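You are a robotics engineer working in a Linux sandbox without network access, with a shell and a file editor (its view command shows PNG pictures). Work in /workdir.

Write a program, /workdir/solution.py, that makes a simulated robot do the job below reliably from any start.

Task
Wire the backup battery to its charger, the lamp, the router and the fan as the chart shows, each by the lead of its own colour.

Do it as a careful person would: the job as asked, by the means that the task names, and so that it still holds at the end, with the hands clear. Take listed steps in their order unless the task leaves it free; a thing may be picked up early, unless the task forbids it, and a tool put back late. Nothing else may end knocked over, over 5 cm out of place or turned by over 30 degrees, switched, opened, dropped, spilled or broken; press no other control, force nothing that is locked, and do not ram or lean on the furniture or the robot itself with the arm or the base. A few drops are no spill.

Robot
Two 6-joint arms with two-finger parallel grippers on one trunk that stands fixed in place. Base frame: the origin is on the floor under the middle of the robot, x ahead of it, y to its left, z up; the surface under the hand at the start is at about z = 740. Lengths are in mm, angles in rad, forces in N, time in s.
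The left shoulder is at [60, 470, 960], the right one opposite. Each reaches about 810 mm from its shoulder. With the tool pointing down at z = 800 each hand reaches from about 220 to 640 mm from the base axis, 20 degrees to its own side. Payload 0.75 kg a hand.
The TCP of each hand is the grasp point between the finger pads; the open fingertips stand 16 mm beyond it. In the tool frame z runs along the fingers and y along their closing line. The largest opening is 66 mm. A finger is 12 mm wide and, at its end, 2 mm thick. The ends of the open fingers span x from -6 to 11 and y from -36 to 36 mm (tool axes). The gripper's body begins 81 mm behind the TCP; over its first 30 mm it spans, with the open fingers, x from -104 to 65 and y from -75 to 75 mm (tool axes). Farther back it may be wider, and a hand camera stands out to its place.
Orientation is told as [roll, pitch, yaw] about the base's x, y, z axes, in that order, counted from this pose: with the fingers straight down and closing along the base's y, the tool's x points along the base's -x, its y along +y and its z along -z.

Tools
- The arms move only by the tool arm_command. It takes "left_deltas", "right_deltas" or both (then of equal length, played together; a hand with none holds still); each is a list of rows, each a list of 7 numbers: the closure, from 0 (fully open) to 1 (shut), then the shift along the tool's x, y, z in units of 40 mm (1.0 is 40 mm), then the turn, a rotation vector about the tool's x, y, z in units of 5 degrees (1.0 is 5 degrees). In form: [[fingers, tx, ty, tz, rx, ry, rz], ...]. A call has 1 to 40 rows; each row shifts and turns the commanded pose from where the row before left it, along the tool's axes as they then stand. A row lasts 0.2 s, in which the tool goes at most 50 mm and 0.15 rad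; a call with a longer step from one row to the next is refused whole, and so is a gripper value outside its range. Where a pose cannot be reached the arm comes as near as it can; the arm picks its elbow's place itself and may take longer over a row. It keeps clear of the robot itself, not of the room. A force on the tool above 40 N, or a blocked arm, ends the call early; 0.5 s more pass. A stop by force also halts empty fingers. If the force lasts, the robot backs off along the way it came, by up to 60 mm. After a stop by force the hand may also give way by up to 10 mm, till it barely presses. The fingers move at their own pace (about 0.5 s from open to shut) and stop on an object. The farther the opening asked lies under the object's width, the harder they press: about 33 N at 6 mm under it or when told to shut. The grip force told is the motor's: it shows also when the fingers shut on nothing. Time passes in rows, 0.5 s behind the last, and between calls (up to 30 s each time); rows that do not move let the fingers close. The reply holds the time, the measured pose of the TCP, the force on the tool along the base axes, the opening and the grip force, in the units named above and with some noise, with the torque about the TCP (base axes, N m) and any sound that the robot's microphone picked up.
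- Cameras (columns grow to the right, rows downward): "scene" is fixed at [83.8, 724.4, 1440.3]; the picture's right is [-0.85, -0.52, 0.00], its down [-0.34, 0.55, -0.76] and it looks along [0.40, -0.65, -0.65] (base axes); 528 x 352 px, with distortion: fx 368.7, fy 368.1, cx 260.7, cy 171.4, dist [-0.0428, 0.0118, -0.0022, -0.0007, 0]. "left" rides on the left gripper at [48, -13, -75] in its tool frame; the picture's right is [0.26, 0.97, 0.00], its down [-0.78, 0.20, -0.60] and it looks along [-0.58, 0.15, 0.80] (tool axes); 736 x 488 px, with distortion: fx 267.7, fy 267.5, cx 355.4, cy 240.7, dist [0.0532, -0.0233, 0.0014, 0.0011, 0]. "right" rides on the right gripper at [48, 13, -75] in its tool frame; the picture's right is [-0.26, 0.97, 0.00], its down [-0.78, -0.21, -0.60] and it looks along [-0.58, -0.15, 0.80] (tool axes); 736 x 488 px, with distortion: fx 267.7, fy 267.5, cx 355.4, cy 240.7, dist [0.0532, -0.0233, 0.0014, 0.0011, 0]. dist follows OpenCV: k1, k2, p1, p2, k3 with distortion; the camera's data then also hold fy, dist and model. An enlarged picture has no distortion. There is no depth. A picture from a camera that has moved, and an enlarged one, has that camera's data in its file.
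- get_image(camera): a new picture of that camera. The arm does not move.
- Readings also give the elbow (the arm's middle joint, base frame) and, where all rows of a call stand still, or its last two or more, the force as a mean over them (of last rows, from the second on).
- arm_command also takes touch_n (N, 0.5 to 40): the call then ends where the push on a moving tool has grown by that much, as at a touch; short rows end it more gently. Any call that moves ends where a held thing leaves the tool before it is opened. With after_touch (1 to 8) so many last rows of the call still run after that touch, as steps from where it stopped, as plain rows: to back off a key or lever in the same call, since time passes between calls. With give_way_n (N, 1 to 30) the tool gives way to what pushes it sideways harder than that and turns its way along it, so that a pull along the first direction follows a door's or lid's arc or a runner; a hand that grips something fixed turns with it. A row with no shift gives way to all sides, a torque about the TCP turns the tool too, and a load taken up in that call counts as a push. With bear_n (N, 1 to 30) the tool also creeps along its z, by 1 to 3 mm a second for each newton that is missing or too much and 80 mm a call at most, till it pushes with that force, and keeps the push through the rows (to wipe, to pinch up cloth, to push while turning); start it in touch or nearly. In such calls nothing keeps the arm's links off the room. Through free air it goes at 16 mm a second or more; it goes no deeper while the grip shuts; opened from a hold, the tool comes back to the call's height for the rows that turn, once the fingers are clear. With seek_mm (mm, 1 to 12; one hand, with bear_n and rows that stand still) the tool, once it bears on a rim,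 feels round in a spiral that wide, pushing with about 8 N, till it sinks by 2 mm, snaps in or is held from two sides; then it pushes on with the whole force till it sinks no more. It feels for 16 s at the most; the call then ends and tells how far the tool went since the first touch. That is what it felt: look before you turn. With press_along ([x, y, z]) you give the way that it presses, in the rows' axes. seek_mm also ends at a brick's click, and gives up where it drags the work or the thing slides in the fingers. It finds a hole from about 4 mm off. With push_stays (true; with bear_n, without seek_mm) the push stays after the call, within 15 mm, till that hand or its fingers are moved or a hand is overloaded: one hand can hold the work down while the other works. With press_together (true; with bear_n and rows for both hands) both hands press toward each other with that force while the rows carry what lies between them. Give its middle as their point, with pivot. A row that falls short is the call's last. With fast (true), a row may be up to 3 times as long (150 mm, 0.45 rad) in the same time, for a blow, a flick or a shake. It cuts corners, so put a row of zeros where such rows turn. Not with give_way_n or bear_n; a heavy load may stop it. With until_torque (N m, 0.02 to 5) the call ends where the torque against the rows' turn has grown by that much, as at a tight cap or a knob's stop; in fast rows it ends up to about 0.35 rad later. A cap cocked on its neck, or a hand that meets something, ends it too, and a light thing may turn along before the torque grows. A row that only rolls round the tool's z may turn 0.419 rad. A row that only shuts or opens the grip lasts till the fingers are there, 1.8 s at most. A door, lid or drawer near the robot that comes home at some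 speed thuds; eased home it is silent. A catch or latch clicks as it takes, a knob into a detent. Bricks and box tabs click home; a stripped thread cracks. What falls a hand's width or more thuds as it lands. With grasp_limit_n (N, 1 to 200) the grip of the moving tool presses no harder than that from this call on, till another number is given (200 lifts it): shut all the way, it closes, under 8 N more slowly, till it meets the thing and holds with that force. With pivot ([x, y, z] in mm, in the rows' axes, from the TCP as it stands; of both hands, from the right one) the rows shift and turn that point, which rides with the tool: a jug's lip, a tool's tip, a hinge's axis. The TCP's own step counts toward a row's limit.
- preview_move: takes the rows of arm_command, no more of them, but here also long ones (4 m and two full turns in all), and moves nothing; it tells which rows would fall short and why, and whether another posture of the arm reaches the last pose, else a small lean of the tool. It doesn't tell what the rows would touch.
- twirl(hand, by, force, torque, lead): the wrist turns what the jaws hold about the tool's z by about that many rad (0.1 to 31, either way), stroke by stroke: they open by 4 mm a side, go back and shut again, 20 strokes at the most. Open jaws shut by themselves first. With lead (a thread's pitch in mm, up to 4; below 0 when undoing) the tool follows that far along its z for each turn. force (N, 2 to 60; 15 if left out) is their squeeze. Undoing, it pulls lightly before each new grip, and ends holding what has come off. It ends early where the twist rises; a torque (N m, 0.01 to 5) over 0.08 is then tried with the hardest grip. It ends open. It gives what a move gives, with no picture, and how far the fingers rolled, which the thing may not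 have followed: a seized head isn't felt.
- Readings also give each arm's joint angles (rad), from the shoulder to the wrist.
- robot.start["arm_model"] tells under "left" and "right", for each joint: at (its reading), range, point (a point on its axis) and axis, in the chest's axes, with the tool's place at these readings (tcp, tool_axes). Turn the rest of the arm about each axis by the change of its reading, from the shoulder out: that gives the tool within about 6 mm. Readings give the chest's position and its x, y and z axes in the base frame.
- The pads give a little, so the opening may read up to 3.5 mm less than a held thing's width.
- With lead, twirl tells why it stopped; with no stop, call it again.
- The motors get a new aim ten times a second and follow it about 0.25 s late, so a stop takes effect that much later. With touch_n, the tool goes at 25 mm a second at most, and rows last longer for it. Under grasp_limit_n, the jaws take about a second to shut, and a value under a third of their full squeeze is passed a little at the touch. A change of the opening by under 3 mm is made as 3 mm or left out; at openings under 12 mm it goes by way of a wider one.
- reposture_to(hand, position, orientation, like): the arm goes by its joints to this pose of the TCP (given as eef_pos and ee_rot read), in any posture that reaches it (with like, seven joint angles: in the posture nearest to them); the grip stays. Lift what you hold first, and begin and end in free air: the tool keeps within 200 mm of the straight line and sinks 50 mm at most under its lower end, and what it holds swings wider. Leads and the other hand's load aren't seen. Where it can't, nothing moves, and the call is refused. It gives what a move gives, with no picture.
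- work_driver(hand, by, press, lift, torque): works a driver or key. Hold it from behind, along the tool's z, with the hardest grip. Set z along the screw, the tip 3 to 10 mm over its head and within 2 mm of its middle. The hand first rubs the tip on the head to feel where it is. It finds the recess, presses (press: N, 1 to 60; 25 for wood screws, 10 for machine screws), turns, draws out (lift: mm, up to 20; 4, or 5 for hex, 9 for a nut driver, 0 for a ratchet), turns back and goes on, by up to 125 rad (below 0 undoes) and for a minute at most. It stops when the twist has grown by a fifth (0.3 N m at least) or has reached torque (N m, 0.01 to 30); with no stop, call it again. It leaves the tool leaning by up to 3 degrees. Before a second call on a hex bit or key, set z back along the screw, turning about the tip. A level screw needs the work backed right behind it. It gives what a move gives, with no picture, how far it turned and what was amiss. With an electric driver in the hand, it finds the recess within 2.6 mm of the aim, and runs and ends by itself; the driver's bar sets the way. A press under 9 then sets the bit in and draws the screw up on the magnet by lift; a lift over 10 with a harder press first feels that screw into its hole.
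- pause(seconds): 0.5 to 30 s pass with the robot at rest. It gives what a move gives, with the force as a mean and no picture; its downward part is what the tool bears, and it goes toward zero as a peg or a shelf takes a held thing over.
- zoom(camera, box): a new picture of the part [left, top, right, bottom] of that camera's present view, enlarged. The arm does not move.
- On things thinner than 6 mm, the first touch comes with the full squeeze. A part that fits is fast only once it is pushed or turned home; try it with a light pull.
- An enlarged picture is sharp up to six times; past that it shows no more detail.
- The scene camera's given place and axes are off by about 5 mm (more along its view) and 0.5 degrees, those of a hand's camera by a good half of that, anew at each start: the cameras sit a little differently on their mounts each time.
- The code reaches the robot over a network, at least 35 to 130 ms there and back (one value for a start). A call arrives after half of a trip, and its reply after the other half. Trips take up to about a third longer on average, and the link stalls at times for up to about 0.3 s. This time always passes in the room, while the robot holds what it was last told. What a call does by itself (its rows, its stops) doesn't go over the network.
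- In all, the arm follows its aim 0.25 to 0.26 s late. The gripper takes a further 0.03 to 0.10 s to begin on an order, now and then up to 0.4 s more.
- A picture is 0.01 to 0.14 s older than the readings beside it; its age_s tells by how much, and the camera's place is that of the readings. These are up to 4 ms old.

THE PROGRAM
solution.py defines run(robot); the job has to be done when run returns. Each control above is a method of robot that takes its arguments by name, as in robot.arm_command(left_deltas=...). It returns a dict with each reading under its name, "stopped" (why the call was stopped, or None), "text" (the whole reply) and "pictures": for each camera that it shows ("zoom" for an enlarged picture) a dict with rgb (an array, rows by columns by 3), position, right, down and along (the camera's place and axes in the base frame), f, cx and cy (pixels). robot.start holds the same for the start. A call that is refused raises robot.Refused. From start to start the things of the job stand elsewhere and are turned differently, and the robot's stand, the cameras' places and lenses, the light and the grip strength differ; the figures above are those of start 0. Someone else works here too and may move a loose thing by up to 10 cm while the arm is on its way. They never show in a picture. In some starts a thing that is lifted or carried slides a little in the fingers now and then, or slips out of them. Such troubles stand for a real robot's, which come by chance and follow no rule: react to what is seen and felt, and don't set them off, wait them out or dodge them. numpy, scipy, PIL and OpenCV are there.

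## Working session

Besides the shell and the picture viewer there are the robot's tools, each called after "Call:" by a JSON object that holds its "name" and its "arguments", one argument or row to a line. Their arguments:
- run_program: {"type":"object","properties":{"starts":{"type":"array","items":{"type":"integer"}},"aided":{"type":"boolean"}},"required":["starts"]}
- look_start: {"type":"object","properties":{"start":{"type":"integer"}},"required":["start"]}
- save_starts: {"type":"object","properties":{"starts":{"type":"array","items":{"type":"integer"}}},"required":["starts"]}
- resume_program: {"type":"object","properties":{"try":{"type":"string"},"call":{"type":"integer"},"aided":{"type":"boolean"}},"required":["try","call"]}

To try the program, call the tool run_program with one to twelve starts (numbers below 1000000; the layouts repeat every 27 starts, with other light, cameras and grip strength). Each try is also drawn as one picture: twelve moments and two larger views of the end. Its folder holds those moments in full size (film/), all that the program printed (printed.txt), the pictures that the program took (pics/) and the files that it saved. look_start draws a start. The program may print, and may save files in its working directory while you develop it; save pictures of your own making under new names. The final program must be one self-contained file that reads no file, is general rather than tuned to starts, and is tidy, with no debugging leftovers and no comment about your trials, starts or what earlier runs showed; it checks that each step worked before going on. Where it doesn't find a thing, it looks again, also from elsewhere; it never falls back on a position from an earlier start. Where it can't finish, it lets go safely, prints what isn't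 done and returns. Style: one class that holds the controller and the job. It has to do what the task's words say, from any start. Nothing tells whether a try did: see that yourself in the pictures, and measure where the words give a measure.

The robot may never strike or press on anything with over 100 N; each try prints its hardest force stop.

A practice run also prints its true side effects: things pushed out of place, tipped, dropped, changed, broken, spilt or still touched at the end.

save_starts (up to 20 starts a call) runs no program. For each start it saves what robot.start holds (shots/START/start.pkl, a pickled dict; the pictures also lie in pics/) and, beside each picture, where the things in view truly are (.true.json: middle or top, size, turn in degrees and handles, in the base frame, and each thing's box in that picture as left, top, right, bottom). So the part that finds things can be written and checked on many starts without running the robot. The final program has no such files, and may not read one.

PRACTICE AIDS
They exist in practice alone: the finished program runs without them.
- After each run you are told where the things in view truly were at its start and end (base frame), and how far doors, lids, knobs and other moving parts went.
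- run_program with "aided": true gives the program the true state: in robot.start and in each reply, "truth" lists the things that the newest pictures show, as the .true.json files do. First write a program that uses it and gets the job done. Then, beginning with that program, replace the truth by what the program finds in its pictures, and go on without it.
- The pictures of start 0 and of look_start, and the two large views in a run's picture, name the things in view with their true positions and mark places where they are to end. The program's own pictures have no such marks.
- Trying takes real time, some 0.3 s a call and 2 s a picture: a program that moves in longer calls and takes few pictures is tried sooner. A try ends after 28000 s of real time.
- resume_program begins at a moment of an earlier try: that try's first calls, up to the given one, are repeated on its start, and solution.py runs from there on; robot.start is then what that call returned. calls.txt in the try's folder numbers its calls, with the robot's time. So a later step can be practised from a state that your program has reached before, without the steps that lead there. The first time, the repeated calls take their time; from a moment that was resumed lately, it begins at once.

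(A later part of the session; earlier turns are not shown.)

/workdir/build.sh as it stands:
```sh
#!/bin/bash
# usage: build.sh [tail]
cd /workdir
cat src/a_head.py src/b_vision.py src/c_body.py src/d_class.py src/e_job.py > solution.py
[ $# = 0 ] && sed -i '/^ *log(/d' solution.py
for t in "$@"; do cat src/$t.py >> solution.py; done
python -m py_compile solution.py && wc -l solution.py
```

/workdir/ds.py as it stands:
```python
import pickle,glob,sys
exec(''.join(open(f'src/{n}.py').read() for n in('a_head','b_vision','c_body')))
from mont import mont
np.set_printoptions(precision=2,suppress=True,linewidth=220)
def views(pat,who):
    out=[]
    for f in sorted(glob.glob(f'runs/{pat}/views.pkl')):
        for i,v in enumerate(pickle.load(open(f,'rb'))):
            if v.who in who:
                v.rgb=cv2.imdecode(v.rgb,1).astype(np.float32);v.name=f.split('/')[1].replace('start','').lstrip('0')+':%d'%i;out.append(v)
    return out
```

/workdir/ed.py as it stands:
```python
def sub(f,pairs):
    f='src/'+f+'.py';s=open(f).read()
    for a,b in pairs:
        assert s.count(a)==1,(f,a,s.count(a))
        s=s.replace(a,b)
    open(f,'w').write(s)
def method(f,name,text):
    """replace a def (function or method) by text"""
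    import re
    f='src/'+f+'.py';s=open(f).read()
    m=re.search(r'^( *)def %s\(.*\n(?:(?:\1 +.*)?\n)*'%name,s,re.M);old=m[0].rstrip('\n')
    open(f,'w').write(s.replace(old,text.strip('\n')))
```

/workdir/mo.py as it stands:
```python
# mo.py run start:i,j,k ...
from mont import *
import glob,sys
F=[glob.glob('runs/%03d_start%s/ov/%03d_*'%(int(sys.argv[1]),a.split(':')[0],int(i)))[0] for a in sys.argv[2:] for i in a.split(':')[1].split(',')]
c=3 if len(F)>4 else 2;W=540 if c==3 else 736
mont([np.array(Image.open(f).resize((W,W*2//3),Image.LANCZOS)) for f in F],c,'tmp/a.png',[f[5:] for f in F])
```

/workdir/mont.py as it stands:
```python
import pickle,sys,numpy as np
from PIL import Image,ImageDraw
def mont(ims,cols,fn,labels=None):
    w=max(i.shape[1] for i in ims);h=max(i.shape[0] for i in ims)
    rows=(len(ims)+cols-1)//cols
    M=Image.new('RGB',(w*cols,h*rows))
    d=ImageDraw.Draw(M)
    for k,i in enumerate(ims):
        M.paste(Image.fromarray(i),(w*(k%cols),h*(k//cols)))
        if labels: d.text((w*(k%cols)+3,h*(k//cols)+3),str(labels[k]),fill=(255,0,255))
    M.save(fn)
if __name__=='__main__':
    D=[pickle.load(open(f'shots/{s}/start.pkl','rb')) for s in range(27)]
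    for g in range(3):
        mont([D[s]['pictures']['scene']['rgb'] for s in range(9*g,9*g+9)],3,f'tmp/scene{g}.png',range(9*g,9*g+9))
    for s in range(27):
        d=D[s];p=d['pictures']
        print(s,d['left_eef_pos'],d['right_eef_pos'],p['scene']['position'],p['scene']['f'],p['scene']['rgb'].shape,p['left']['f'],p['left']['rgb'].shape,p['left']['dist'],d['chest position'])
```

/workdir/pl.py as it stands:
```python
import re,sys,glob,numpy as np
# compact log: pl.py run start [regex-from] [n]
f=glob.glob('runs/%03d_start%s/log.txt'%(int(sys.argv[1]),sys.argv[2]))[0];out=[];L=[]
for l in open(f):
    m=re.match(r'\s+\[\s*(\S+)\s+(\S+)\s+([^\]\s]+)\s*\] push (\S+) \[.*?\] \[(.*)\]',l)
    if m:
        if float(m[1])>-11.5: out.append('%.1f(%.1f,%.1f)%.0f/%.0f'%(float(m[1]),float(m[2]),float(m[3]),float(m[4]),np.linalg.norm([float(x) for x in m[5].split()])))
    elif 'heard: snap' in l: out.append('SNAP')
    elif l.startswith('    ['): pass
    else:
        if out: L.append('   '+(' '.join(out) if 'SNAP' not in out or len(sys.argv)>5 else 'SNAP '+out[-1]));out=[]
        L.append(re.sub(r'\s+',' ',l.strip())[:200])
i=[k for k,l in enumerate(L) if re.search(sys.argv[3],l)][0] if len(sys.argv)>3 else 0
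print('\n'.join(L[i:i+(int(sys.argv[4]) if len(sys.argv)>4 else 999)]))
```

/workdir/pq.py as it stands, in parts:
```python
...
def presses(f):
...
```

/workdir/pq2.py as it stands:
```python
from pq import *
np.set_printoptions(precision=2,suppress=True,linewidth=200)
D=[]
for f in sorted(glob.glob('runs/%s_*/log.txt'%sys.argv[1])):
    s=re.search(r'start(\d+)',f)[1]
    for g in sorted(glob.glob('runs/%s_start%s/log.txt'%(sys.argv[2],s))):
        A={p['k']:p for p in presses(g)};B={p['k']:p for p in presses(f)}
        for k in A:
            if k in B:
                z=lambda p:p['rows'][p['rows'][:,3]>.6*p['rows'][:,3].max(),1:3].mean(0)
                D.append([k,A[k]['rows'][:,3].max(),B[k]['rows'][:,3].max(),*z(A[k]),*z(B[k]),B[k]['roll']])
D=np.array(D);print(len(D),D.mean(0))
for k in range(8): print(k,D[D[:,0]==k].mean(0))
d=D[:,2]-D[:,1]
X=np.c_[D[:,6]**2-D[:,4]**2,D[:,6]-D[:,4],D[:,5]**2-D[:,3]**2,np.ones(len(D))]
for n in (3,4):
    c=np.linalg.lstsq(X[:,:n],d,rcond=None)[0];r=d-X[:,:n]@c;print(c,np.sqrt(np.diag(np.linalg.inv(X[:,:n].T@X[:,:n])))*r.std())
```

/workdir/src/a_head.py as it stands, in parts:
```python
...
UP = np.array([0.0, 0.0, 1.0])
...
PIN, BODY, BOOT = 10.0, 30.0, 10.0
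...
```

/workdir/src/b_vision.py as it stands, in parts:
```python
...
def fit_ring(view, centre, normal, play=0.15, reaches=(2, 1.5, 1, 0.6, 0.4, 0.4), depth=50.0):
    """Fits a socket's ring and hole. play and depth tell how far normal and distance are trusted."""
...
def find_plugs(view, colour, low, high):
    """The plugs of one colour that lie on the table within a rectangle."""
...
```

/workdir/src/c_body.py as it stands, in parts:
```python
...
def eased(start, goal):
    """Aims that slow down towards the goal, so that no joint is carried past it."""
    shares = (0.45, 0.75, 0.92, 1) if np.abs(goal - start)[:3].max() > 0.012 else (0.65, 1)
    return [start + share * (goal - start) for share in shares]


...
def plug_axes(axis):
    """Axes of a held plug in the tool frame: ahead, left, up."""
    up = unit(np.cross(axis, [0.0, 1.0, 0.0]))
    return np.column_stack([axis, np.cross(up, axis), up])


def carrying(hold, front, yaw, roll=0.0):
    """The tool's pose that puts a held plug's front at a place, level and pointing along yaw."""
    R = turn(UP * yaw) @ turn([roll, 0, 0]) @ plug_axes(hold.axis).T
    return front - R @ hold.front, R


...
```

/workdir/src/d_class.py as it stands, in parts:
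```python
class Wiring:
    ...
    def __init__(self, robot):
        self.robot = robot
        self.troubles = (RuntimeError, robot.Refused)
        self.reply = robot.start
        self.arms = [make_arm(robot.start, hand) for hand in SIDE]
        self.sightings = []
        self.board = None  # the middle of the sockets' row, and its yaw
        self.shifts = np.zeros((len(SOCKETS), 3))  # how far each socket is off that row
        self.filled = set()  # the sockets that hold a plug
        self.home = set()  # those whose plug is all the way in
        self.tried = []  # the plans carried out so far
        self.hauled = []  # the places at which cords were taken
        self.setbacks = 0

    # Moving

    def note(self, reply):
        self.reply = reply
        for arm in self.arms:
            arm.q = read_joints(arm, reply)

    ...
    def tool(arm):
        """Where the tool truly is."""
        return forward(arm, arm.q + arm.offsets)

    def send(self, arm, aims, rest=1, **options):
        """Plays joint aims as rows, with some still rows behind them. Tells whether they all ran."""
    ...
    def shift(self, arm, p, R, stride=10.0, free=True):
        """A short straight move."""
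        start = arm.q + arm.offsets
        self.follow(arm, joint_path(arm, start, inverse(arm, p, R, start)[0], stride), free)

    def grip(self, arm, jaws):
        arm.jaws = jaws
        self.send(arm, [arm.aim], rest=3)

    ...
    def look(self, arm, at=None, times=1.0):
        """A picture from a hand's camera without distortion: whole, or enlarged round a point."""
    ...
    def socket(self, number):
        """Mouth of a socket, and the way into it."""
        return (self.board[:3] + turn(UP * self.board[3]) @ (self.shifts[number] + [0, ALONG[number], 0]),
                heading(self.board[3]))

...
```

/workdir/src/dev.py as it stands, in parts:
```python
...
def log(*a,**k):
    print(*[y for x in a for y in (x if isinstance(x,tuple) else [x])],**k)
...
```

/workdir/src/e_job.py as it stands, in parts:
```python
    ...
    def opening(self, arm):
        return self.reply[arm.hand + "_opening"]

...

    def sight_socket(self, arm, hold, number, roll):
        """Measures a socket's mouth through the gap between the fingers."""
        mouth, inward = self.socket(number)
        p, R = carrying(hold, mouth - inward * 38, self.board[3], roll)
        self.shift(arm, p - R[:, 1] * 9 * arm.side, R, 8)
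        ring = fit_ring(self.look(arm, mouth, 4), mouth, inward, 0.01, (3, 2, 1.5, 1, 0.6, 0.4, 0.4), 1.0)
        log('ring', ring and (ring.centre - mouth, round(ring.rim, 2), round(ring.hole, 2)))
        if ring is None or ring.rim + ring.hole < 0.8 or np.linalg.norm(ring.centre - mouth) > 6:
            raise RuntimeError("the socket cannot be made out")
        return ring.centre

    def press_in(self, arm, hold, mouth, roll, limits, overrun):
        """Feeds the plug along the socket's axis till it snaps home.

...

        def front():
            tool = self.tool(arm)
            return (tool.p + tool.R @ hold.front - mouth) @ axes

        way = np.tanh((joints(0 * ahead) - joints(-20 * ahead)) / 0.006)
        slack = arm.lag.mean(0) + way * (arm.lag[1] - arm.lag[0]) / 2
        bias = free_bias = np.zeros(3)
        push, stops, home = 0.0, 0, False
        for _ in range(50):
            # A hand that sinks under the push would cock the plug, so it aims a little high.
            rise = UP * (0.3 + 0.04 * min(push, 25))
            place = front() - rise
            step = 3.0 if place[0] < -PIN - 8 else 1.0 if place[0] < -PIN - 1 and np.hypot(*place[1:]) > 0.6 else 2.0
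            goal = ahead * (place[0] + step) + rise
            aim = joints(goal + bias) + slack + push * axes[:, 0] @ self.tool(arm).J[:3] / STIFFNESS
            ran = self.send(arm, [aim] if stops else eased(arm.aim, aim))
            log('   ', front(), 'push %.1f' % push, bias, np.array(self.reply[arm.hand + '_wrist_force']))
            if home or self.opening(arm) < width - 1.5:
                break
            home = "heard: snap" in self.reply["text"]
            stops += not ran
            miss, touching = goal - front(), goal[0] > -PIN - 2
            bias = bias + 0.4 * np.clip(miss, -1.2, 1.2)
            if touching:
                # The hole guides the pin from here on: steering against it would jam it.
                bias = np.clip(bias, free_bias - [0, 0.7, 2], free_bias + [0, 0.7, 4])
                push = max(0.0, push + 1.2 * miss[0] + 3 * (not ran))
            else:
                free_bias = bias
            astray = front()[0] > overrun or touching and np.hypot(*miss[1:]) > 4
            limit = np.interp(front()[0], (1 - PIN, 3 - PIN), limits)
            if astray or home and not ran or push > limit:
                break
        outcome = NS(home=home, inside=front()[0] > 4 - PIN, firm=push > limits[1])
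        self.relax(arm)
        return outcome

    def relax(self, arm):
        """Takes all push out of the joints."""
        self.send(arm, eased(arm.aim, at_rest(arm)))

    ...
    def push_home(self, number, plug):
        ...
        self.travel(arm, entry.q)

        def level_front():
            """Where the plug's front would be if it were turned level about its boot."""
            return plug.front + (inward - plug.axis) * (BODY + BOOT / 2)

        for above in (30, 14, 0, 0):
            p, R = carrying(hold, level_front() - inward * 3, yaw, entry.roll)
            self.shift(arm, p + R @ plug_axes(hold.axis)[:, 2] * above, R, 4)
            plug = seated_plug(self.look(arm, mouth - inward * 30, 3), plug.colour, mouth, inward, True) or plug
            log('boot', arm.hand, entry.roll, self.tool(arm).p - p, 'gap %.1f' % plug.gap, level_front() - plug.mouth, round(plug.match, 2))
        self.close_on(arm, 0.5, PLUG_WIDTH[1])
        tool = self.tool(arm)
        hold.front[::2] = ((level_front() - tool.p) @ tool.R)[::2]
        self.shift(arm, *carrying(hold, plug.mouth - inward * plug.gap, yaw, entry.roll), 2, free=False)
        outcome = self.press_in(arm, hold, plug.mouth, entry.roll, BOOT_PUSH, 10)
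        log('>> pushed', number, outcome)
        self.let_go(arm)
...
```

```bash
cd /workdir && ls runs/030_start48/ov | grep -n sight | tr '\n' ' '; ls runs/030_start77/ov | grep measure | tr '\n' ' '; grep -h '^ring' runs/02[678]*/log.txt runs/030*/log.txt | awk '{print $(NF-1)+$NF, $0}' | sort -n | head -8; python pl.py 30 77 '== 1' 10 | cut -c1-160
```

```text
22:021_sight_socket_r_109.jpg 28:027_sight_socket_l_185.jpg 34:033_sight_socket_l_265.jpg 40:039_sight_socket_l_340.jpg 45:044_sight_socket_l_409.jpg 50:049_sight_socket_r_485.jpg 55:054_sight_socket_r_530.jpg 60:059_sight_socket_r_590.jpg 65:064_sight_socket_r_654.jpg 019_measure_r_96.jpg 020_measure_r_99.jpg 030_measure_l_194.jpg 031_measure_l_197.jpg 040_measure_l_325.jpg 041_measure_l_328.jpg 047_measure_l_410.jpg 050_measure_l_460.jpg 051_measure_l_463.jpg 055_measure_l_539.jpg 056_measure_l_545.jpg 061_measure_r_615.jpg 062_measure_r_618.jpg 066_measure_r_685.jpg 067_measure_r_689.jpg 071_measure_r_752.jpg 072_measure_r_755.jpg 0.23 ring [-1.88  1.56 -1.13] 0.08 0.15
1.11 ring [ 0.52 -0.43 -0.08] 0.58 0.53
1.13 ring [-1.63 -0.38 -0.65] 0.69 0.44
1.16 ring [-0.15  0.32  0.11] 0.78 0.38
1.19 ring [-0.83  0.59  0.66] 0.75 0.44
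1.2 ring [-0.83  0.88 -0.44] 0.71 0.49
1.22 ring [-0.5   1.08 -0.02] 1.0 0.22
1.22 ring [-1.5   0.1  -0.74] 0.68 0.54
== 1 yellow left t 379.1 [515.76 280.26 746.38] [ 0.96 -0.28 -0.01] 0.55 9.0 [ 0.5 0.41 1.99 2.35 -0.33 -1.97]
hover [515.19 279.67 748.37] moved [-0.54 -0.51 2.06] 0.93
down [3.33 2.08 2.09 2.15]
cross [-91. -30.] 0 [ 2.27 -0.93 2.15] skew 0.25
grip 11.4 32.7
held [-8.17 1.86 21.76] change [-3.67 1.86 -1.32] [ 0.99 -0.04 -0.13] 0.55
The yellow lead: the plug cannot be made out in the fingers.
== 3 yellow left t 431.7 [466.02 94.66 747.3 ] [ 0.97 -0.25 -0. ] 0.55 10.3 [ 0.88 0.57 1.68 2.48 -0.53 -1.99]
hover [466.89 95.22 747.7 ] moved [0.85 0.48 0.45] 0.96
down [3.02 1.08 1. 1.01]
```

```bash
cd /workdir && python mo.py 30 48:49,59 77:47,46
```

```text
(no output)
```

View /workdir/tmp/a.png

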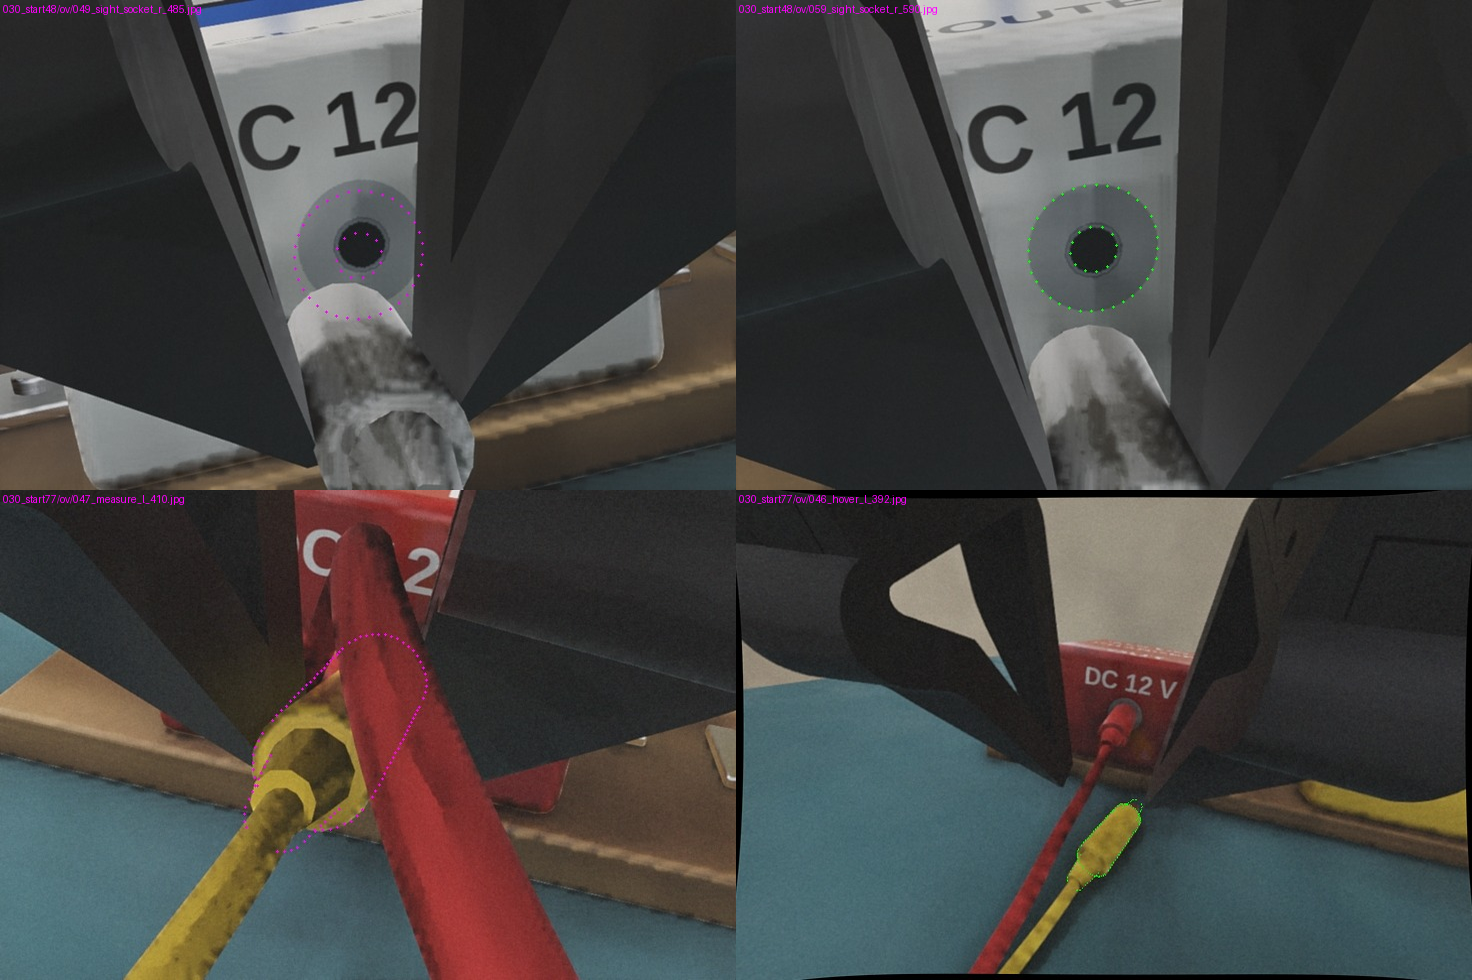

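```bash
cd /workdir && python - <<'E'
from ed import *
method('e_job','sight_socket','''
    def sight_socket(self, arm, hold, number, roll):
        """Measures a socket's mouth through the gap between the fingers."""
        mouth, inward = self.socket(number)
        for back, aside in ((38, 9), (44, 6), (44, 13)):
            p, R = carrying(hold, mouth - inward * back, self.board[3], roll)
            self.shift(arm, p - R[:, 1] * aside * arm.side, R, 8)
            ring = fit_ring(self.look(arm, mouth, 4), mouth, inward, 0.01, (3, 2, 1.5, 1, 0.6, 0.4, 0.4), 1.0)
            log('ring', ring and (ring.centre - mouth, round(ring.rim, 2), round(ring.hole, 2)))
            if ring and ring.rim + ring.hole > 0.9 and np.linalg.norm(ring.centre - mouth) < 6:
                return ring.centre
        raise RuntimeError("the socket cannot be made out")
''')
sub('e_job',[('''            # A hand that sinks under the push would cock the plug, so it aims a little high.
            rise = UP * (0.3 + 0.04 * min(push, 25))
''','''            rise = UP * -0.3
'''),
('push, stops, home = 0.0, 0, False','push, stops, self.snapped = 0.0, 0, False'),
('''            ran = self.send(arm, [aim] if stops else eased(arm.aim, aim))
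''','''            last, ran = self.snapped, self.send(arm, [aim] if stops else eased(arm.aim, aim))
'''),
('''            if home or self.opening(arm) < width - 1.5:
                break
            home = "heard: snap" in self.reply["text"]
''','''            if last or self.opening(arm) < width - 1.5:
                break
'''),
('if astray or home and not ran or push > limit','if astray or self.snapped and not ran or push > limit'),
('''        outcome = NS(home=home, inside=front()[0] > 4 - PIN, firm=push > limits[1])
        self.relax(arm)
        return outcome
''','''        inside = front()[0] > 4 - PIN
        self.relax(arm)
        return NS(home=self.snapped, inside=inside, firm=push > limits[1])
'''),
('''            self.shift(arm, p + R @ plug_axes(hold.axis)[:, 2] * above, R, 4)
''','''            self.settle(arm, p + R @ plug_axes(hold.axis)[:, 2] * above, R)
''')])
sub('d_class',[('''        self.reply = reply
        for arm''','''        self.reply = reply
        self.snapped |= "heard: snap" in reply["text"]
        for arm'''),
('''        self.setbacks = 0
''','''        self.setbacks = 0
        self.snapped = False  # whether a plug has been heard to go home since the last push began
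'''),
('''    def grip(self, arm, jaws):
''','''    def settle(self, arm, p, R):
        """A short straight move, repeated till the tool is there."""
        for _ in range(4):
            self.shift(arm, p, R, 4)
            if np.linalg.norm(self.tool(arm).p - p) < 2:
                break

    def grip(self, arm, jaws):
''')])
E
./build.sh dev
```

```text
1464 solution.py
```

Call:
{"name": "run_program", "arguments": {
  "starts": [27,32,35,67,41,45,50,52,53,34,42,74]
}}

```text
start 27: the program ran to its end; ended at 777 s after 500 calls; force stops 0; side effects: none; picture: runs/031_start27/film.png
truly, at the start (base frame, mm): red lead middle [292.0, 312.0, 742.0]; red plug middle [421.0, 456.0, 746.0], turned -95.0 degrees; red plug middle [393.0, 147.0, 746.0], turned -95.0 degrees; yellow lead middle [353.0, 338.0, 743.0]; yellow plug middle [464.0, 399.0, 746.0], turned -110.0 degrees; yellow plug middle [398.0, 220.0, 746.0], turned -110.0 degrees; white lead middle [362.0, -144.0, 743.0]; white plug middle [417.0, -257.0, 746.0], turned -105.0 degrees; white plug middle [467.0, -74.0, 746.0], turned -105.0 degrees; blue lead middle [345.0, -153.0, 742.0]; blue plug middle [492.0, -279.0, 746.0], turned -77.0 degrees; blue plug middle [425.0, 23.0, 746.0], turned -78.0 degrees
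truly, at the end (base frame, mm): red lead middle [411.0, 297.0, 755.0]; red plug middle [525.0, 435.0, 782.0], turned -88.0 degrees; red plug middle [533.0, 163.0, 782.0], turned -88.0 degrees; yellow lead middle [450.0, 202.0, 767.0]; yellow plug middle [529.0, 295.0, 781.0], turned -90.0 degrees; yellow plug middle [535.0, 111.0, 782.0], turned -88.0 degrees; white lead middle [457.0, -37.0, 766.0]; white plug middle [542.0, -127.0, 782.0], turned -88.0 degrees; white plug middle [536.0, 59.0, 782.0], turned -88.0 degrees; blue lead middle [421.0, -137.0, 756.0]; blue plug middle [538.0, 7.0, 782.0], turned -88.0 degrees
>> miss 1 namespace(home=False, inside=np.False_, firm=np.False_)
>> miss 2 namespace(home=False, inside=np.False_, firm=np.False_)
All four leads are plugged in.

start 32: the program ran to its end; ended at 690 s after 445 calls; force stops 2, the hardest at 40 N; side effects: none; picture: runs/031_start32/film.png
truly, at the start (base frame, mm): red lead middle [248.0, 197.0, 725.0]; red plug middle [356.0, 352.0, 746.0], turned -88.0 degrees; red plug middle [364.0, 48.0, 746.0], turned -89.0 degrees; yellow lead middle [376.0, 221.0, 743.0]; yellow plug middle [450.0, 322.0, 746.0], turned -85.0 degrees; yellow plug middle [465.0, 133.0, 746.0], turned -85.0 degrees; white lead middle [353.0, -194.0, 743.0]; white plug middle [417.0, -292.0, 746.0], turned -93.0 degrees; white plug middle [456.0, -120.0, 746.0], turned -100.0 degrees; blue lead middle [329.0, -221.0, 742.0]; blue plug middle [408.0, -399.0, 746.0], turned -104.0 degrees; blue plug middle [468.0, -94.0, 746.0], turned -106.0 degrees
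truly, at the end (base frame, mm): red lead middle [414.0, 232.0, 757.0]; red plug middle [541.0, 365.0, 782.0], turned -93.0 degrees; red plug middle [528.0, 93.0, 782.0], turned -93.0 degrees; yellow lead middle [450.0, 139.0, 763.0]; yellow plug middle [534.0, 225.0, 782.0], turned -93.0 degrees; yellow plug middle [525.0, 42.0, 781.0], turned -93.0 degrees; white lead middle [436.0, -99.0, 769.0]; white plug middle [513.0, -196.0, 782.0], turned -93.0 degrees; white plug middle [522.0, -10.0, 782.0], turned -93.0 degrees; blue lead middle [392.0, -195.0, 755.0]; blue plug middle [506.0, -334.0, 782.0], turned -93.0 degrees; blue plug middle [520.0, -63.0, 782.0], turned -92.0 degrees
   >> t=133 stopped in row 3 (left hand): the force on the tool passed
   >> t=516 stopped in row 3 (right hand): the force on the tool passe
All four leads are plugged in.

start 35: the program ran to its end; ended at 702 s after 445 calls; force stops 0; side effects: none; picture: runs/031_start35/film.png
truly, at the start (base frame, mm): red lead middle [353.0, 274.0, 743.0]; red plug middle [443.0, 442.0, 746.0], turned -84.0 degrees; red plug middle [488.0, 135.0, 746.0], turned -82.0 degrees; yellow lead middle [326.0, 345.0, 743.0]; yellow plug middle [445.0, 399.0, 746.0], turned -112.0 degrees; yellow plug middle [359.0, 228.0, 747.0], turned -111.0 degrees; white lead middle [346.0, -18.0, 743.0]; white plug middle [426.0, -116.0, 746.0], turned -92.0 degrees; white plug middle [432.0, 74.0, 746.0], turned -92.0 degrees; blue lead middle [325.0, -152.0, 743.0]; blue plug middle [471.0, -279.0, 746.0], turned -77.0 degrees; blue plug middle [405.0, 23.0, 746.0], turned -77.0 degrees
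truly, at the end (base frame, mm): red lead middle [417.0, 266.0, 758.0]; red plug middle [500.0, 436.0, 782.0], turned -84.0 degrees; yellow lead middle [441.0, 202.0, 765.0]; yellow plug middle [514.0, 297.0, 782.0], turned -85.0 degrees; yellow plug middle [533.0, 114.0, 782.0], turned -84.0 degrees; white lead middle [466.0, -40.0, 766.0]; white plug middle [556.0, -123.0, 782.0], turned -84.0 degrees; white plug middle [537.0, 62.0, 781.0], turned -85.0 degrees; blue lead middle [436.0, -141.0, 756.0]; blue plug middle [570.0, -260.0, 782.0], turned -84.0 degrees; blue plug middle [543.0, 10.0, 782.0], turned -84.0 degrees
>> miss 1 namespace(home=False, inside=np.False_, firm=np.False_)
All four leads are plugged in.

start 67: the program ran to its end; ended at 733 s after 474 calls; force stops 1, the hardest at 40 N; side effects: none; picture: runs/031_start67/film.png
truly, at the start (base frame, mm): red lead middle [292.0, 230.0, 743.0]; red plug middle [397.0, 392.0, 746.0], turned -86.0 degrees; red plug middle [418.0, 83.0, 747.0], turned -86.0 degrees; yellow lead middle [365.0, 141.0, 743.0]; yellow plug middle [374.0, 267.0, 746.0], turned -53.0 degrees; yellow plug middle [488.0, 115.0, 746.0], turned -53.0 degrees; white lead middle [413.0, -268.0, 744.0]; white plug middle [503.0, -359.0, 746.0], turned -89.0 degrees; white plug middle [489.0, -169.0, 746.0], turned -87.0 degrees; blue lead middle [302.0, -179.0, 741.0]; blue plug middle [477.0, -260.0, 746.0], turned -63.0 degrees; blue plug middle [330.0, 11.0, 746.0], turned -62.0 degrees
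truly, at the end (base frame, mm): red lead middle [394.0, 199.0, 755.0]; red plug middle [499.0, 345.0, 781.0], turned -84.0 degrees; red plug middle [529.0, 75.0, 782.0], turned -84.0 degrees; yellow lead middle [446.0, 106.0, 763.0]; yellow plug middle [515.0, 206.0, 782.0], turned -84.0 degrees; yellow plug middle [535.0, 23.0, 782.0], turned -85.0 degrees; white lead middle [471.0, -129.0, 765.0]; white plug middle [562.0, -214.0, 781.0], turned -83.0 degrees; white plug middle [541.0, -28.0, 781.0], turned -84.0 degrees; blue lead middle [442.0, -227.0, 755.0]; blue plug middle [578.0, -351.0, 782.0], turned -83.0 degrees; blue plug middle [547.0, -80.0, 782.0], turned -84.0 degrees
>> miss 2 namespace(home=False, inside=np.False_, firm=np.False_)
>> miss 2 namespace(home=False, inside=np.False_, firm=np.False_)
   >> t=547 stopped in row 2 (right hand): the force on the tool passe
All four leads are plugged in.

start 41: the program ran to its end; ended at 732 s after 456 calls; force stops 0; side effects: none; picture: runs/031_start41/film.png
truly, at the start (base frame, mm): red lead middle [347.0, 218.0, 743.0]; red plug middle [471.0, 362.0, 746.0], turned -92.0 degrees; red plug middle [451.0, 58.0, 746.0], turned -94.0 degrees; yellow lead middle [348.0, 224.0, 744.0]; yellow plug middle [451.0, 288.0, 746.0], turned -108.0 degrees; yellow plug middle [405.0, 106.0, 746.0], turned -112.0 degrees; white lead middle [306.0, -191.0, 743.0]; white plug middle [360.0, -304.0, 746.0], turned -106.0 degrees; white plug middle [411.0, -121.0, 746.0], turned -106.0 degrees; blue lead middle [287.0, -152.0, 743.0]; blue plug middle [452.0, -275.0, 746.0], turned -75.0 degrees; blue plug middle [372.0, 24.0, 746.0], turned -75.0 degrees
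truly, at the end (base frame, mm): red lead middle [405.0, 202.0, 755.0]; red plug middle [501.0, 352.0, 782.0], turned -90.0 degrees; red plug middle [502.0, 80.0, 781.0], turned -89.0 degrees; yellow lead middle [422.0, 124.0, 763.0]; yellow plug middle [502.0, 212.0, 782.0], turned -90.0 degrees; yellow plug middle [503.0, 28.0, 782.0], turned -90.0 degrees; white lead middle [424.0, -122.0, 761.0]; white plug middle [504.0, -210.0, 782.0], turned -90.0 degrees; white plug middle [503.0, -24.0, 781.0], turned -89.0 degrees; blue lead middle [405.0, -171.0, 758.0]; blue plug middle [505.0, -348.0, 781.0], turned -91.0 degrees; blue plug middle [503.0, -75.0, 781.0], turned -91.0 degrees
All four leads are plugged in.

start 45: the program ran to its end; ended at 764 s after 470 calls; force stops 1, the hardest at 40 N; side effects: none; picture: runs/031_start45/film.png
truly, at the start (base frame, mm): red lead middle [292.0, 203.0, 742.0]; red plug middle [387.0, 371.0, 746.0], turned -83.0 degrees; red plug middle [427.0, 64.0, 746.0], turned -83.0 degrees; yellow lead middle [386.0, 267.0, 743.0]; yellow plug middle [503.0, 314.0, 746.0], turned -117.0 degrees; yellow plug middle [416.0, 145.0, 746.0], turned -117.0 degrees; white lead middle [345.0, -245.0, 743.0]; white plug middle [448.0, -317.0, 746.0], turned -76.0 degrees; white plug middle [403.0, -133.0, 746.0], turned -76.0 degrees; blue lead middle [268.0, -147.0, 742.0]; blue plug middle [323.0, -332.0, 746.0], turned -110.0 degrees; blue plug middle [430.0, -41.0, 746.0], turned -110.0 degrees
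truly, at the end (base frame, mm): red lead middle [415.0, 225.0, 755.0]; red plug middle [541.0, 353.0, 782.0], turned -93.0 degrees; red plug middle [524.0, 82.0, 782.0], turned -94.0 degrees; yellow lead middle [445.0, 128.0, 768.0]; yellow plug middle [532.0, 214.0, 782.0], turned -93.0 degrees; yellow plug middle [521.0, 30.0, 782.0], turned -93.0 degrees; white lead middle [431.0, -106.0, 766.0]; white plug middle [506.0, -207.0, 781.0], turned -95.0 degrees; white plug middle [517.0, -22.0, 781.0], turned -93.0 degrees; blue lead middle [385.0, -204.0, 755.0]; blue plug middle [497.0, -346.0, 781.0], turned -93.0 degrees; blue plug middle [514.0, -74.0, 782.0], turned -94.0 degrees
The blue lead: another lead is caught in the fingers.
   >> t=724 stopped in row 3 (right hand): the force on the tool passe
All four leads are plugged in.

start 50: the program ran to its end; ended at 761 s after 489 calls; force stops 1, the hardest at 40 N; side effects: none; picture: runs/031_start50/film.png
truly, at the start (base frame, mm): red lead middle [329.0, 109.0, 744.0]; red plug middle [476.0, 219.0, 746.0], turned -110.0 degrees; red plug middle [400.0, -80.0, 747.0], turned -113.0 degrees; yellow lead middle [392.0, 216.0, 743.0]; yellow plug middle [501.0, 281.0, 746.0], turned -108.0 degrees; yellow plug middle [442.0, 100.0, 746.0], turned -108.0 degrees; white lead middle [368.0, -245.0, 744.0]; white plug middle [413.0, -362.0, 746.0], turned -110.0 degrees; white plug middle [478.0, -183.0, 746.0], turned -109.0 degrees; blue lead middle [361.0, -170.0, 742.0]; blue plug middle [479.0, -325.0, 746.0], turned -93.0 degrees; blue plug middle [476.0, -15.0, 746.0], turned -90.0 degrees; wiring chart middle [815.0, -184.0, 873.0], turned -97.0 degrees
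truly, at the end (base frame, mm): red lead middle [433.0, 126.0, 754.0]; red plug middle [534.0, 288.0, 781.0], turned -90.0 degrees; red plug middle [528.0, 16.0, 781.0], turned -90.0 degrees; yellow lead middle [449.0, 64.0, 761.0]; yellow plug middle [531.0, 148.0, 782.0], turned -92.0 degrees; yellow plug middle [527.0, -36.0, 782.0], turned -91.0 degrees; white lead middle [441.0, -178.0, 767.0]; white plug middle [521.0, -273.0, 781.0], turned -91.0 degrees; white plug middle [525.0, -88.0, 782.0], turned -91.0 degrees; blue lead middle [406.0, -258.0, 753.0]; blue plug middle [517.0, -412.0, 782.0], turned -91.0 degrees; blue plug middle [524.0, -139.0, 781.0], turned -92.0 degrees
>> refused [ 0.5   0.42  1.99 -0.38  0.22  0.48] [ 0.56  0.46  2.08 -0
>> miss 3 namespace(home=False, inside=np.False_, firm=np.False_)
>> miss 3 namespace(home=False, inside=np.False_, firm=np.False_)
   >> t=528 stopped in row 3 (left hand): the force on the tool passed
All four leads are plugged in.

start 52: the program ran to its end; ended at 777 s after 486 calls; force stops 0; side effects: none; picture: runs/031_start52/film.png
truly, at the start (base frame, mm): red lead middle [314.0, 173.0, 742.0]; red plug middle [451.0, 309.0, 746.0], turned -98.0 degrees; red plug middle [405.0, 3.0, 746.0], turned -98.0 degrees; yellow lead middle [432.0, 191.0, 743.0]; yellow plug middle [530.0, 270.0, 746.0], turned -100.0 degrees; yellow plug middle [496.0, 83.0, 746.0], turned -100.0 degrees; white lead middle [323.0, -228.0, 743.0]; white plug middle [440.0, -275.0, 746.0], turned -63.0 degrees; white plug middle [353.0, -106.0, 746.0], turned -63.0 degrees; blue lead middle [311.0, -222.0, 742.0]; blue plug middle [442.0, -364.0, 746.0], turned -84.0 degrees; blue plug middle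 [410.0, -56.0, 746.0], turned -84.0 degrees
truly, at the end (base frame, mm): red lead middle [437.0, 147.0, 755.0]; red plug middle [567.0, 273.0, 782.0], turned -95.0 degrees; red plug middle [542.0, 2.0, 781.0], turned -95.0 degrees; yellow lead middle [463.0, 50.0, 770.0]; yellow plug middle [555.0, 133.0, 781.0], turned -96.0 degrees; yellow plug middle [539.0, -50.0, 782.0], turned -96.0 degrees; white lead middle [445.0, -187.0, 766.0]; white plug middle [518.0, -287.0, 782.0], turned -95.0 degrees; white plug middle [534.0, -102.0, 782.0], turned -95.0 degrees; blue lead middle [398.0, -276.0, 756.0]; blue plug middle [506.0, -425.0, 782.0], turned -95.0 degrees; blue plug middle [530.0, -153.0, 782.0], turned -95.0 degrees
>> miss 2 namespace(home=False, inside=np.False_, firm=np.False_)
All four leads are plugged in.

start 53: the program ran to its end; ended at 752 s after 487 calls; force stops 0; side effects: none; picture: runs/031_start53/film.png
truly, at the start (base frame, mm): red lead middle [308.0, 280.0, 742.0]; red plug middle [473.0, 380.0, 746.0], turned -112.0 degrees; red plug middle [357.0, 93.0, 746.0], turned -112.0 degrees; yellow lead middle [384.0, 209.0, 743.0]; yellow plug middle [452.0, 315.0, 746.0], turned -81.0 degrees; yellow plug middle [480.0, 127.0, 746.0], turned -81.0 degrees; white lead middle [338.0, -290.0, 743.0]; white plug middle [451.0, -344.0, 746.0], turned -66.0 degrees; white plug middle [375.0, -170.0, 746.0], turned -66.0 degrees; blue lead middle [319.0, -273.0, 742.0]; blue plug middle [424.0, -435.0, 746.0], turned -94.0 degrees; blue plug middle [444.0, -126.0, 746.0], turned -94.0 degrees
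truly, at the end (base frame, mm): red lead middle [404.0, 206.0, 755.0]; red plug middle [531.0, 339.0, 781.0], turned -93.0 degrees; red plug middle [518.0, 67.0, 782.0], turned -93.0 degrees; yellow lead middle [441.0, 112.0, 763.0]; yellow plug middle [525.0, 199.0, 782.0], turned -92.0 degrees; yellow plug middle [516.0, 15.0, 782.0], turned -93.0 degrees; white lead middle [427.0, -127.0, 767.0]; white plug middle [505.0, -223.0, 782.0], turned -92.0 degrees; white plug middle [513.0, -37.0, 782.0], turned -91.0 degrees; blue lead middle [385.0, -218.0, 754.0]; blue plug middle [498.0, -360.0, 781.0], turned -93.0 degrees; blue plug middle [511.0, -89.0, 781.0], turned -93.0 degrees
>> miss 2 namespace(home=False, inside=np.False_, firm=np.False_)
>> miss 2 namespace(home=False, inside=np.False_, firm=np.False_)
All four leads are plugged in.

start 34: the program ran to its end; ended at 803 s after 500 calls; force stops 2, the hardest at 40 N; side effects: none; picture: runs/031_start34/film.png
truly, at the start (base frame, mm): red lead middle [221.0, 100.0, 726.0]; red plug middle [338.0, 248.0, 746.0], turned -92.0 degrees; red plug middle [328.0, -55.0, 746.0], turned -92.0 degrees; yellow lead middle [334.0, 105.0, 743.0]; yellow plug middle [427.0, 190.0, 746.0], turned -97.0 degrees; yellow plug middle [406.0, 2.0, 746.0], turned -96.0 degrees; white lead middle [309.0, -283.0, 743.0]; white plug middle [379.0, -388.0, 746.0], turned -97.0 degrees; white plug middle [403.0, -199.0, 746.0], turned -97.0 degrees; blue lead middle [301.0, -289.0, 742.0]; blue plug middle [397.0, -456.0, 746.0], turned -97.0 degrees; blue plug middle [434.0, -149.0, 746.0], turned -97.0 degrees
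truly, at the end (base frame, mm): red lead middle [386.0, 122.0, 755.0]; red plug middle [513.0, 252.0, 781.0], turned -94.0 degrees; red plug middle [494.0, -20.0, 782.0], turned -94.0 degrees; yellow lead middle [415.0, 21.0, 771.0]; yellow plug middle [503.0, 112.0, 782.0], turned -94.0 degrees; yellow plug middle [491.0, -72.0, 782.0], turned -93.0 degrees; white lead middle [399.0, -212.0, 767.0]; white plug middle [475.0, -309.0, 781.0], turned -93.0 degrees; white plug middle [487.0, -123.0, 781.0], turned -93.0 degrees; blue lead middle [355.0, -300.0, 755.0]; blue plug middle [466.0, -447.0, 782.0], turned -93.0 degrees; blue plug middle [483.0, -175.0, 781.0], turned -94.0 degrees
   >> t=505 stopped in row 3 (right hand): the force on the tool passe
   >> t=506 stopped in row 3 (right hand): the force on the tool passe
>> miss 3 namespace(home=False, inside=np.True_, firm=np.True_)
>> pushed 3 namespace(home=True, inside=np.True_, firm=np.False_)
All four leads are plugged in.

start 42: the program ran to its end; ended at 648 s after 422 calls; force stops 0; side effects: none; picture: runs/031_start42/film.png
truly, at the start (base frame, mm): red lead middle [300.0, 181.0, 743.0]; red plug middle [445.0, 335.0, 746.0], turned -85.0 degrees; red plug middle [394.0, 35.0, 746.0], turned -87.0 degrees; yellow lead middle [280.0, 79.0, 743.0]; yellow plug middle [351.0, 181.0, 746.0], turned -85.0 degrees; yellow plug middle [373.0, -8.0, 746.0], turned -86.0 degrees; white lead middle [341.0, -241.0, 743.0]; white plug middle [413.0, -345.0, 746.0], turned -97.0 degrees; white plug middle [432.0, -157.0, 746.0], turned -99.0 degrees; blue lead middle [331.0, -274.0, 742.0]; blue plug middle [449.0, -429.0, 746.0], turned -95.0 degrees; blue plug middle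 [448.0, -120.0, 746.0], turned -90.0 degrees
truly, at the end (base frame, mm): red lead middle [371.0, 182.0, 756.0]; red plug middle [493.0, 316.0, 782.0], turned -91.0 degrees; red plug middle [489.0, 44.0, 782.0], turned -91.0 degrees; yellow lead middle [408.0, 87.0, 766.0]; yellow plug middle [491.0, 176.0, 782.0], turned -91.0 degrees; yellow plug middle [488.0, -8.0, 782.0], turned -91.0 degrees; white lead middle [404.0, -152.0, 766.0]; white plug middle [484.0, -246.0, 781.0], turned -91.0 degrees; white plug middle [487.0, -60.0, 782.0], turned -91.0 degrees; blue lead middle [364.0, -245.0, 754.0]; blue plug middle [482.0, -384.0, 781.0], turned -91.0 degrees; blue plug middle [486.0, -112.0, 781.0], turned -91.0 degrees
All four leads are plugged in.

start 74: the program ran to its end; ended at 652 s after 423 calls; force stops 0; side effects: none; picture: runs/031_start74/film.png
truly, at the start (base frame, mm): red lead middle [272.0, 326.0, 743.0]; red plug middle [354.0, 501.0, 746.0], turned -78.0 degrees; red plug middle [416.0, 198.0, 747.0], turned -79.0 degrees; yellow lead middle [367.0, 228.0, 743.0]; yellow plug middle [460.0, 313.0, 746.0], turned -97.0 degrees; yellow plug middle [438.0, 124.0, 746.0], turned -97.0 degrees; white lead middle [345.0, -105.0, 744.0]; white plug middle [446.0, -174.0, 746.0], turned -74.0 degrees; white plug middle [408.0, -5.0, 747.0], turned -84.0 degrees; blue lead middle [342.0, -77.0, 743.0]; blue plug middle [432.0, -252.0, 746.0], turned -106.0 degrees; blue plug middle [480.0, 53.0, 746.0], turned -98.0 degrees
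truly, at the end (base frame, mm): red lead middle [375.0, 316.0, 756.0]; red plug middle [476.0, 467.0, 782.0], turned -83.0 degrees; red plug middle [509.0, 197.0, 782.0], turned -83.0 degrees; yellow lead middle [424.0, 229.0, 765.0]; yellow plug middle [493.0, 328.0, 782.0], turned -83.0 degrees; yellow plug middle [515.0, 146.0, 782.0], turned -83.0 degrees; white lead middle [451.0, -8.0, 764.0]; white plug middle [543.0, -91.0, 781.0], turned -83.0 degrees; white plug middle [521.0, 94.0, 782.0], turned -83.0 degrees; blue lead middle [424.0, -105.0, 755.0]; blue plug middle [560.0, -228.0, 781.0], turned -83.0 degrees; blue plug middle [527.0, 42.0, 782.0], turned -83.0 degrees
All four leads are plugged in.
```

```bash
cd /workdir && cp -r src bak/src_031; python pq2.py 031 '02[678]' | sed -n '1p;10,11p'; python pq2.py 031 030 | sed -n '1p;10,11p'; python lay.py | grep ' 31:' | sed 's/ r .*| b *\S* *\S* *\S* *\S*//' | cut -c1-200; cat > pq3.py <<'E'
from pq import *
np.set_printoptions(precision=2,suppress=True,linewidth=200)
# entry: lateral place at first touch versus the push needed to get to -7.5
D=[]
for f in sorted(glob.glob('runs/02[678]_*/log.txt')+glob.glob('runs/03*/log.txt')):
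    for p in presses(f):
        r=p['rows'];t=r[(r[:,0]>-10.6)&(r[:,0]<-8.0)]
        if len(t): D.append([int(f[5:8]),p['k'],p['hand']=='l',*t[0,1:3],r[r[:,0]<-8][-1,3],p['roll']])
D=np.array(D);print(len(D))
for h in (1,0):
  for c in (4,3):
    print('left' if h else 'right','yz'[c-3])
    for a in np.arange(-1.2,1.3,.3):
        d=D[(abs(D[:,c]-a)<.15)&(D[:,2]==h)]
        if len(d): print('  %.1f n=%d push %.1f >8: %.2f'%(a,len(d),d[:,5].mean(),(d[:,5]>8).mean()))
E
python pq3.py
```

```text
96 [ 3.5  14.19 13.65  0.1   0.11  0.12  0.01  0.  ]
[ 0.6  -1.49  2.11] [1.12 0.91 2.  ]
[-0.04 -2.12  2.51 -0.76] [1.15 0.94 2.   0.34]
56 [ 3.5  16.49 13.74  0.04  0.48  0.09 -0.02  0.02]
[ 1.28  3.5  -2.83] [1.29 0.96 2.73]
[ 1.61  0.62 -1.44 -2.05] [1.23 1.34 2.64 0.69]
 0 31:120H36475
 5
 7 31:5201H3647
 8 31:12036475
13 28:0HH2136475 30:0H2L213u3un3un3un64573un3un3un3un3 31:30216475
14 28:2031645HH7 30:20316457 31:2031645H7
15
18 30:20316475 31:10236475cH5
20 28:2031647HH5 30:50231647 31:52031647
23 28:203x1647HH5x 30:50H21c31647 30:50H21x31647 31:150H23647
25 28:021c3x14657xxxx 30:021c1cH314657 31:H02134657
26 30:20136nnn47nH5 31:32016547
487
left z
  -1.2 n=12 push 8.4 >8: 0.58
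  -0.9 n=23 push 6.4 >8: 0.30
  -0.6 n=54 push 6.3 >8: 0.35
  -0.3 n=57 push 5.2 >8: 0.19
  0.0 n=64 push 4.1 >8: 0.11
  0.3 n=23 push 2.9 >8: 0.09
  0.6 n=14 push 3.1 >8: 0.00
  0.9 n=7 push 1.6 >8: 0.00
  1.2 n=1 push 6.6 >8: 0.00
left y
  -1.2 n=8 push 5.9 >8: 0.25
  -0.9 n=30 push 6.2 >8: 0.30
  -0.6 n=56 push 6.3 >8: 0.30
  -0.3 n=62 push 4.7 >8: 0.21
  0.0 n=61 push 4.4 >8: 0.13
  0.3 n=25 push 4.0 >8: 0.16
  0.6 n=11 push 2.9 >8: 0.09
  0.9 n=2 push 1.1 >8: 0.00
right z
  -1.2 n=7 push 5.6 >8: 0.14
  -0.9 n=29 push 6.3 >8: 0.17
  -0.6 n=48 push 5.2 >8: 0.10
  -0.3 n=55 push 4.3 >8: 0.11
  0.0 n=47 push 3.9 >8: 0.04
  0.3 n=27 push 3.6 >8: 0.04
  0.6 n=9 push 4.3 >8: 0.22
  0.9 n=4 push 3.8 >8: 0.00
  1.2 n=1 push 3.5 >8: 0.00
right y
  -1.2 n=1 push 1.9 >8: 0.00
  -0.9 n=4 push 5.7 >8: 0.25
  -0.6 n=9 push 4.3 >8: 0.22
  -0.3 n=24 push 3.8 >8: 0.04
  0.0 n=45 push 4.2 >8: 0.04
  0.3 n=64 push 4.7 >8: 0.06
  0.6 n=51 push 4.8 >8: 0.14
  0.9 n=17 push 6.2 >8: 0.12
  1.2 n=10 push 5.2 >8: 0.20
```

```bash
cd /workdir && ls runs/031_start41/ov | sed -n 15,24p | tr '\n' ' '; python - <<'E'
from hv import *
for v in views('031_start41',['search'])[:5]:
    for c in ('yellow','blue'):
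        print(v.name,c,[(p.front,round(p.match,2),min(np.linalg.norm((p.front-m)[:2]) for m,_ in [v.sockets[k] for k in ((0,2) if c=='yellow' else (0,1,2,3,4,6))])) for p in find_plugs(v,c,(160,v.tool.p[1]-280),(660,v.tool.p[1]+280))])
E
python pl.py 31 45 '== 5' 30 | cut -c1-160; python pl.py 31 41 'haul' 10 | cut -c1-160;  ls runs/031_start45/ov | sed -n 56,68p | tr '\n' ' '
```

```text
014_survey_l_68.jpg 015_survey_l_74.jpg 016_search_l_77.jpg 017_search_r_83.jpg 018_search_r_86.jpg 019_search_l_93.jpg 020_hover_l_100.jpg 021_measure_l_114.jpg 022_measure_l_116.jpg 023_sight_socket_l_119.jpg 31_41:16 yellow [(array([416.61,  98.49, 746.57]), np.float64(1.0), np.float64(101.08786346871298)), (array([463.88, 281.39, 745.86]), np.float64(0.97), np.float64(85.66994373049062))]
31_41:16 blue []
31_41:17 yellow [(array([416.7 ,  99.13, 746.33]), np.float64(0.92), np.float64(101.13669182572703))]
31_41:17 blue [(array([ 464.03, -274.16,  745.98]), np.float64(1.0), np.float64(80.77300395361081))]
31_41:18 yellow [(array([417.2 , 100.4 , 745.95]), np.float64(0.97), np.float64(100.9198632024167))]
31_41:18 blue [(array([385.26,  27.25, 745.83]), np.float64(0.91), np.float64(130.37107043683918)), (array([ 464.25, -274.32,  745.7 ]), np.float64(0.99), np.float64(80.75056600068594))]
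31_41:19 yellow [(array([416.89,  98.43, 746.34]), np.float64(1.0), np.float64(100.80358919442638)), (array([464.03, 281.46, 746.07]), np.float64(1.0), np.float64(85.52962268058644))]
31_41:19 blue [(array([384.76,  26.71, 746.53]), np.float64(0.92), np.float64(130.86865396792237))]
31_41:24 yellow [(array([463.73, 281.66, 746.71]), np.float64(0.98), np.float64(85.54157416111836))]
31_41:24 blue []
== 5 blue right t 579.0 [448.47 -43.9 746.39] [ 0.98 -0.19 -0.01] 0.55 7.4 [ 1.04 0.79 1.26 -0.63 0.99 1.55]
hover [447.55 -43.86 747.38] moved [-0.91 0.08 1.14] 0.88
down [ 3.59 1.35 0.27 -0.08 -0.48 -0.49]
cross [-15. 1.] -20 [ 5.75 -2.41 0.64] skew 0.0
grip 11.6 24.1
held [-6. -0.18 21.41] change [-5.71 -0.18 -2.16] [ 1. 0.03 -0. ] 0.88
The blue lead: another lead is caught in the fingers.
haul right t 631.3 [443.91 -40.24 746.58] [ 1. -0.07 -0.01] [373.57 -34.97 758.97] [303.71 -30.52 766.97] 24.0 4.8
down [ 3.38 2.45 -0.09 -0.51 -0.5 ]
grip 3.0 23.9
== 5 blue right t 664.7 [376.08 -31.08 746.57] [ 1. 0.06 -0. ] 0.35 6.0 [ 1.08 0.66 1.44 -0.39 0.89 1.25]
hover [375.25 -30.61 746.53] moved [-0.84 0.74 0.32] 0.99
down [ 1.48 0.3 -0.6 -0.79]
cross 0 [ 0.16 0.47 -0.79] skew -0.0
grip 11.6 23.9
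held [-12.78 -0.31 19.96] change [-0.01 -0.31 -1.99] [ 1. 0.01 -0. ] 0.9
entry 0.7 0.1 [ 0.88 0.7 1.39 -0.32 0.8 1.17]
held [-12.92 -0.32 19.89] change [ 0.1 -0.02 0.11] [ 1. -0. 0.01] 0.92
ring [ 1.24 0.6 -0.85] 1.0 0.68
   SNAP 0.1(0.4,0.3)15/37
>> t=724 stopped in row 3 (right hand): the force on the tool passed its limit at 40 N (the readings are from after the stop); the commanded pose is now the mea
   0.4(0.5,0.1)16/7
seen 7 0.97 0.8
seen 6 0.93 0.9
seen 5 0.96 0.3
seen 4 0.94 1.2
seen 3 1.0 0.2
seen 2 1.0 0.8
seen 1 1.0 0.5
seen 0 1.0 0.6
haul right t 597.6 [ 507.03 -337.84 746.94] [ 0.41 -0.91 -0.01] [ 465.08 -251.26 755.94] [ 359.19 -323.73 763.94] 24.0 5.9
down [ 0.57 0.67 -1.17]
grip 2.3 33.1
== 7 blue right t 633.0 [ 456.84 -338.09 745.71] [ 1. -0.02 -0.01] 0.65 1.4 [ 0.49 0.25 2.35 1.42 -0.3 -0.99]
hover [ 455.68 -338.38 746.08] moved [-1.16 -0.24 0.28] 0.97
down [ 2.04 -0.35 -1.54]
cross 0 [ 0.02 1.09 -1.54] skew 0.0
grip 11.5 33.3
held [-11.4 -0.04 21.89] change [-1.4 -0.04 2.44] [ 1. -0.01 -0.02] 0.84
entry 0.2 -0.2 [ 0.55 0.29 2.35 1.53 -0.47 -1.18]
055_measure_r_610.jpg 056_search_r_623.jpg 057_haul_r_623.jpg 058_haul_r_629.jpg 059_haul_r_631.jpg 060_search_r_664.jpg 061_hover_r_672.jpg 062_measure_r_687.jpg 063_measure_r_690.jpg 064_sight_socket_r_693.jpg 065_plug_at_r_734.jpg 066_plug_at_r_736.jpg 067_plug_at_r_739.jpg 
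```

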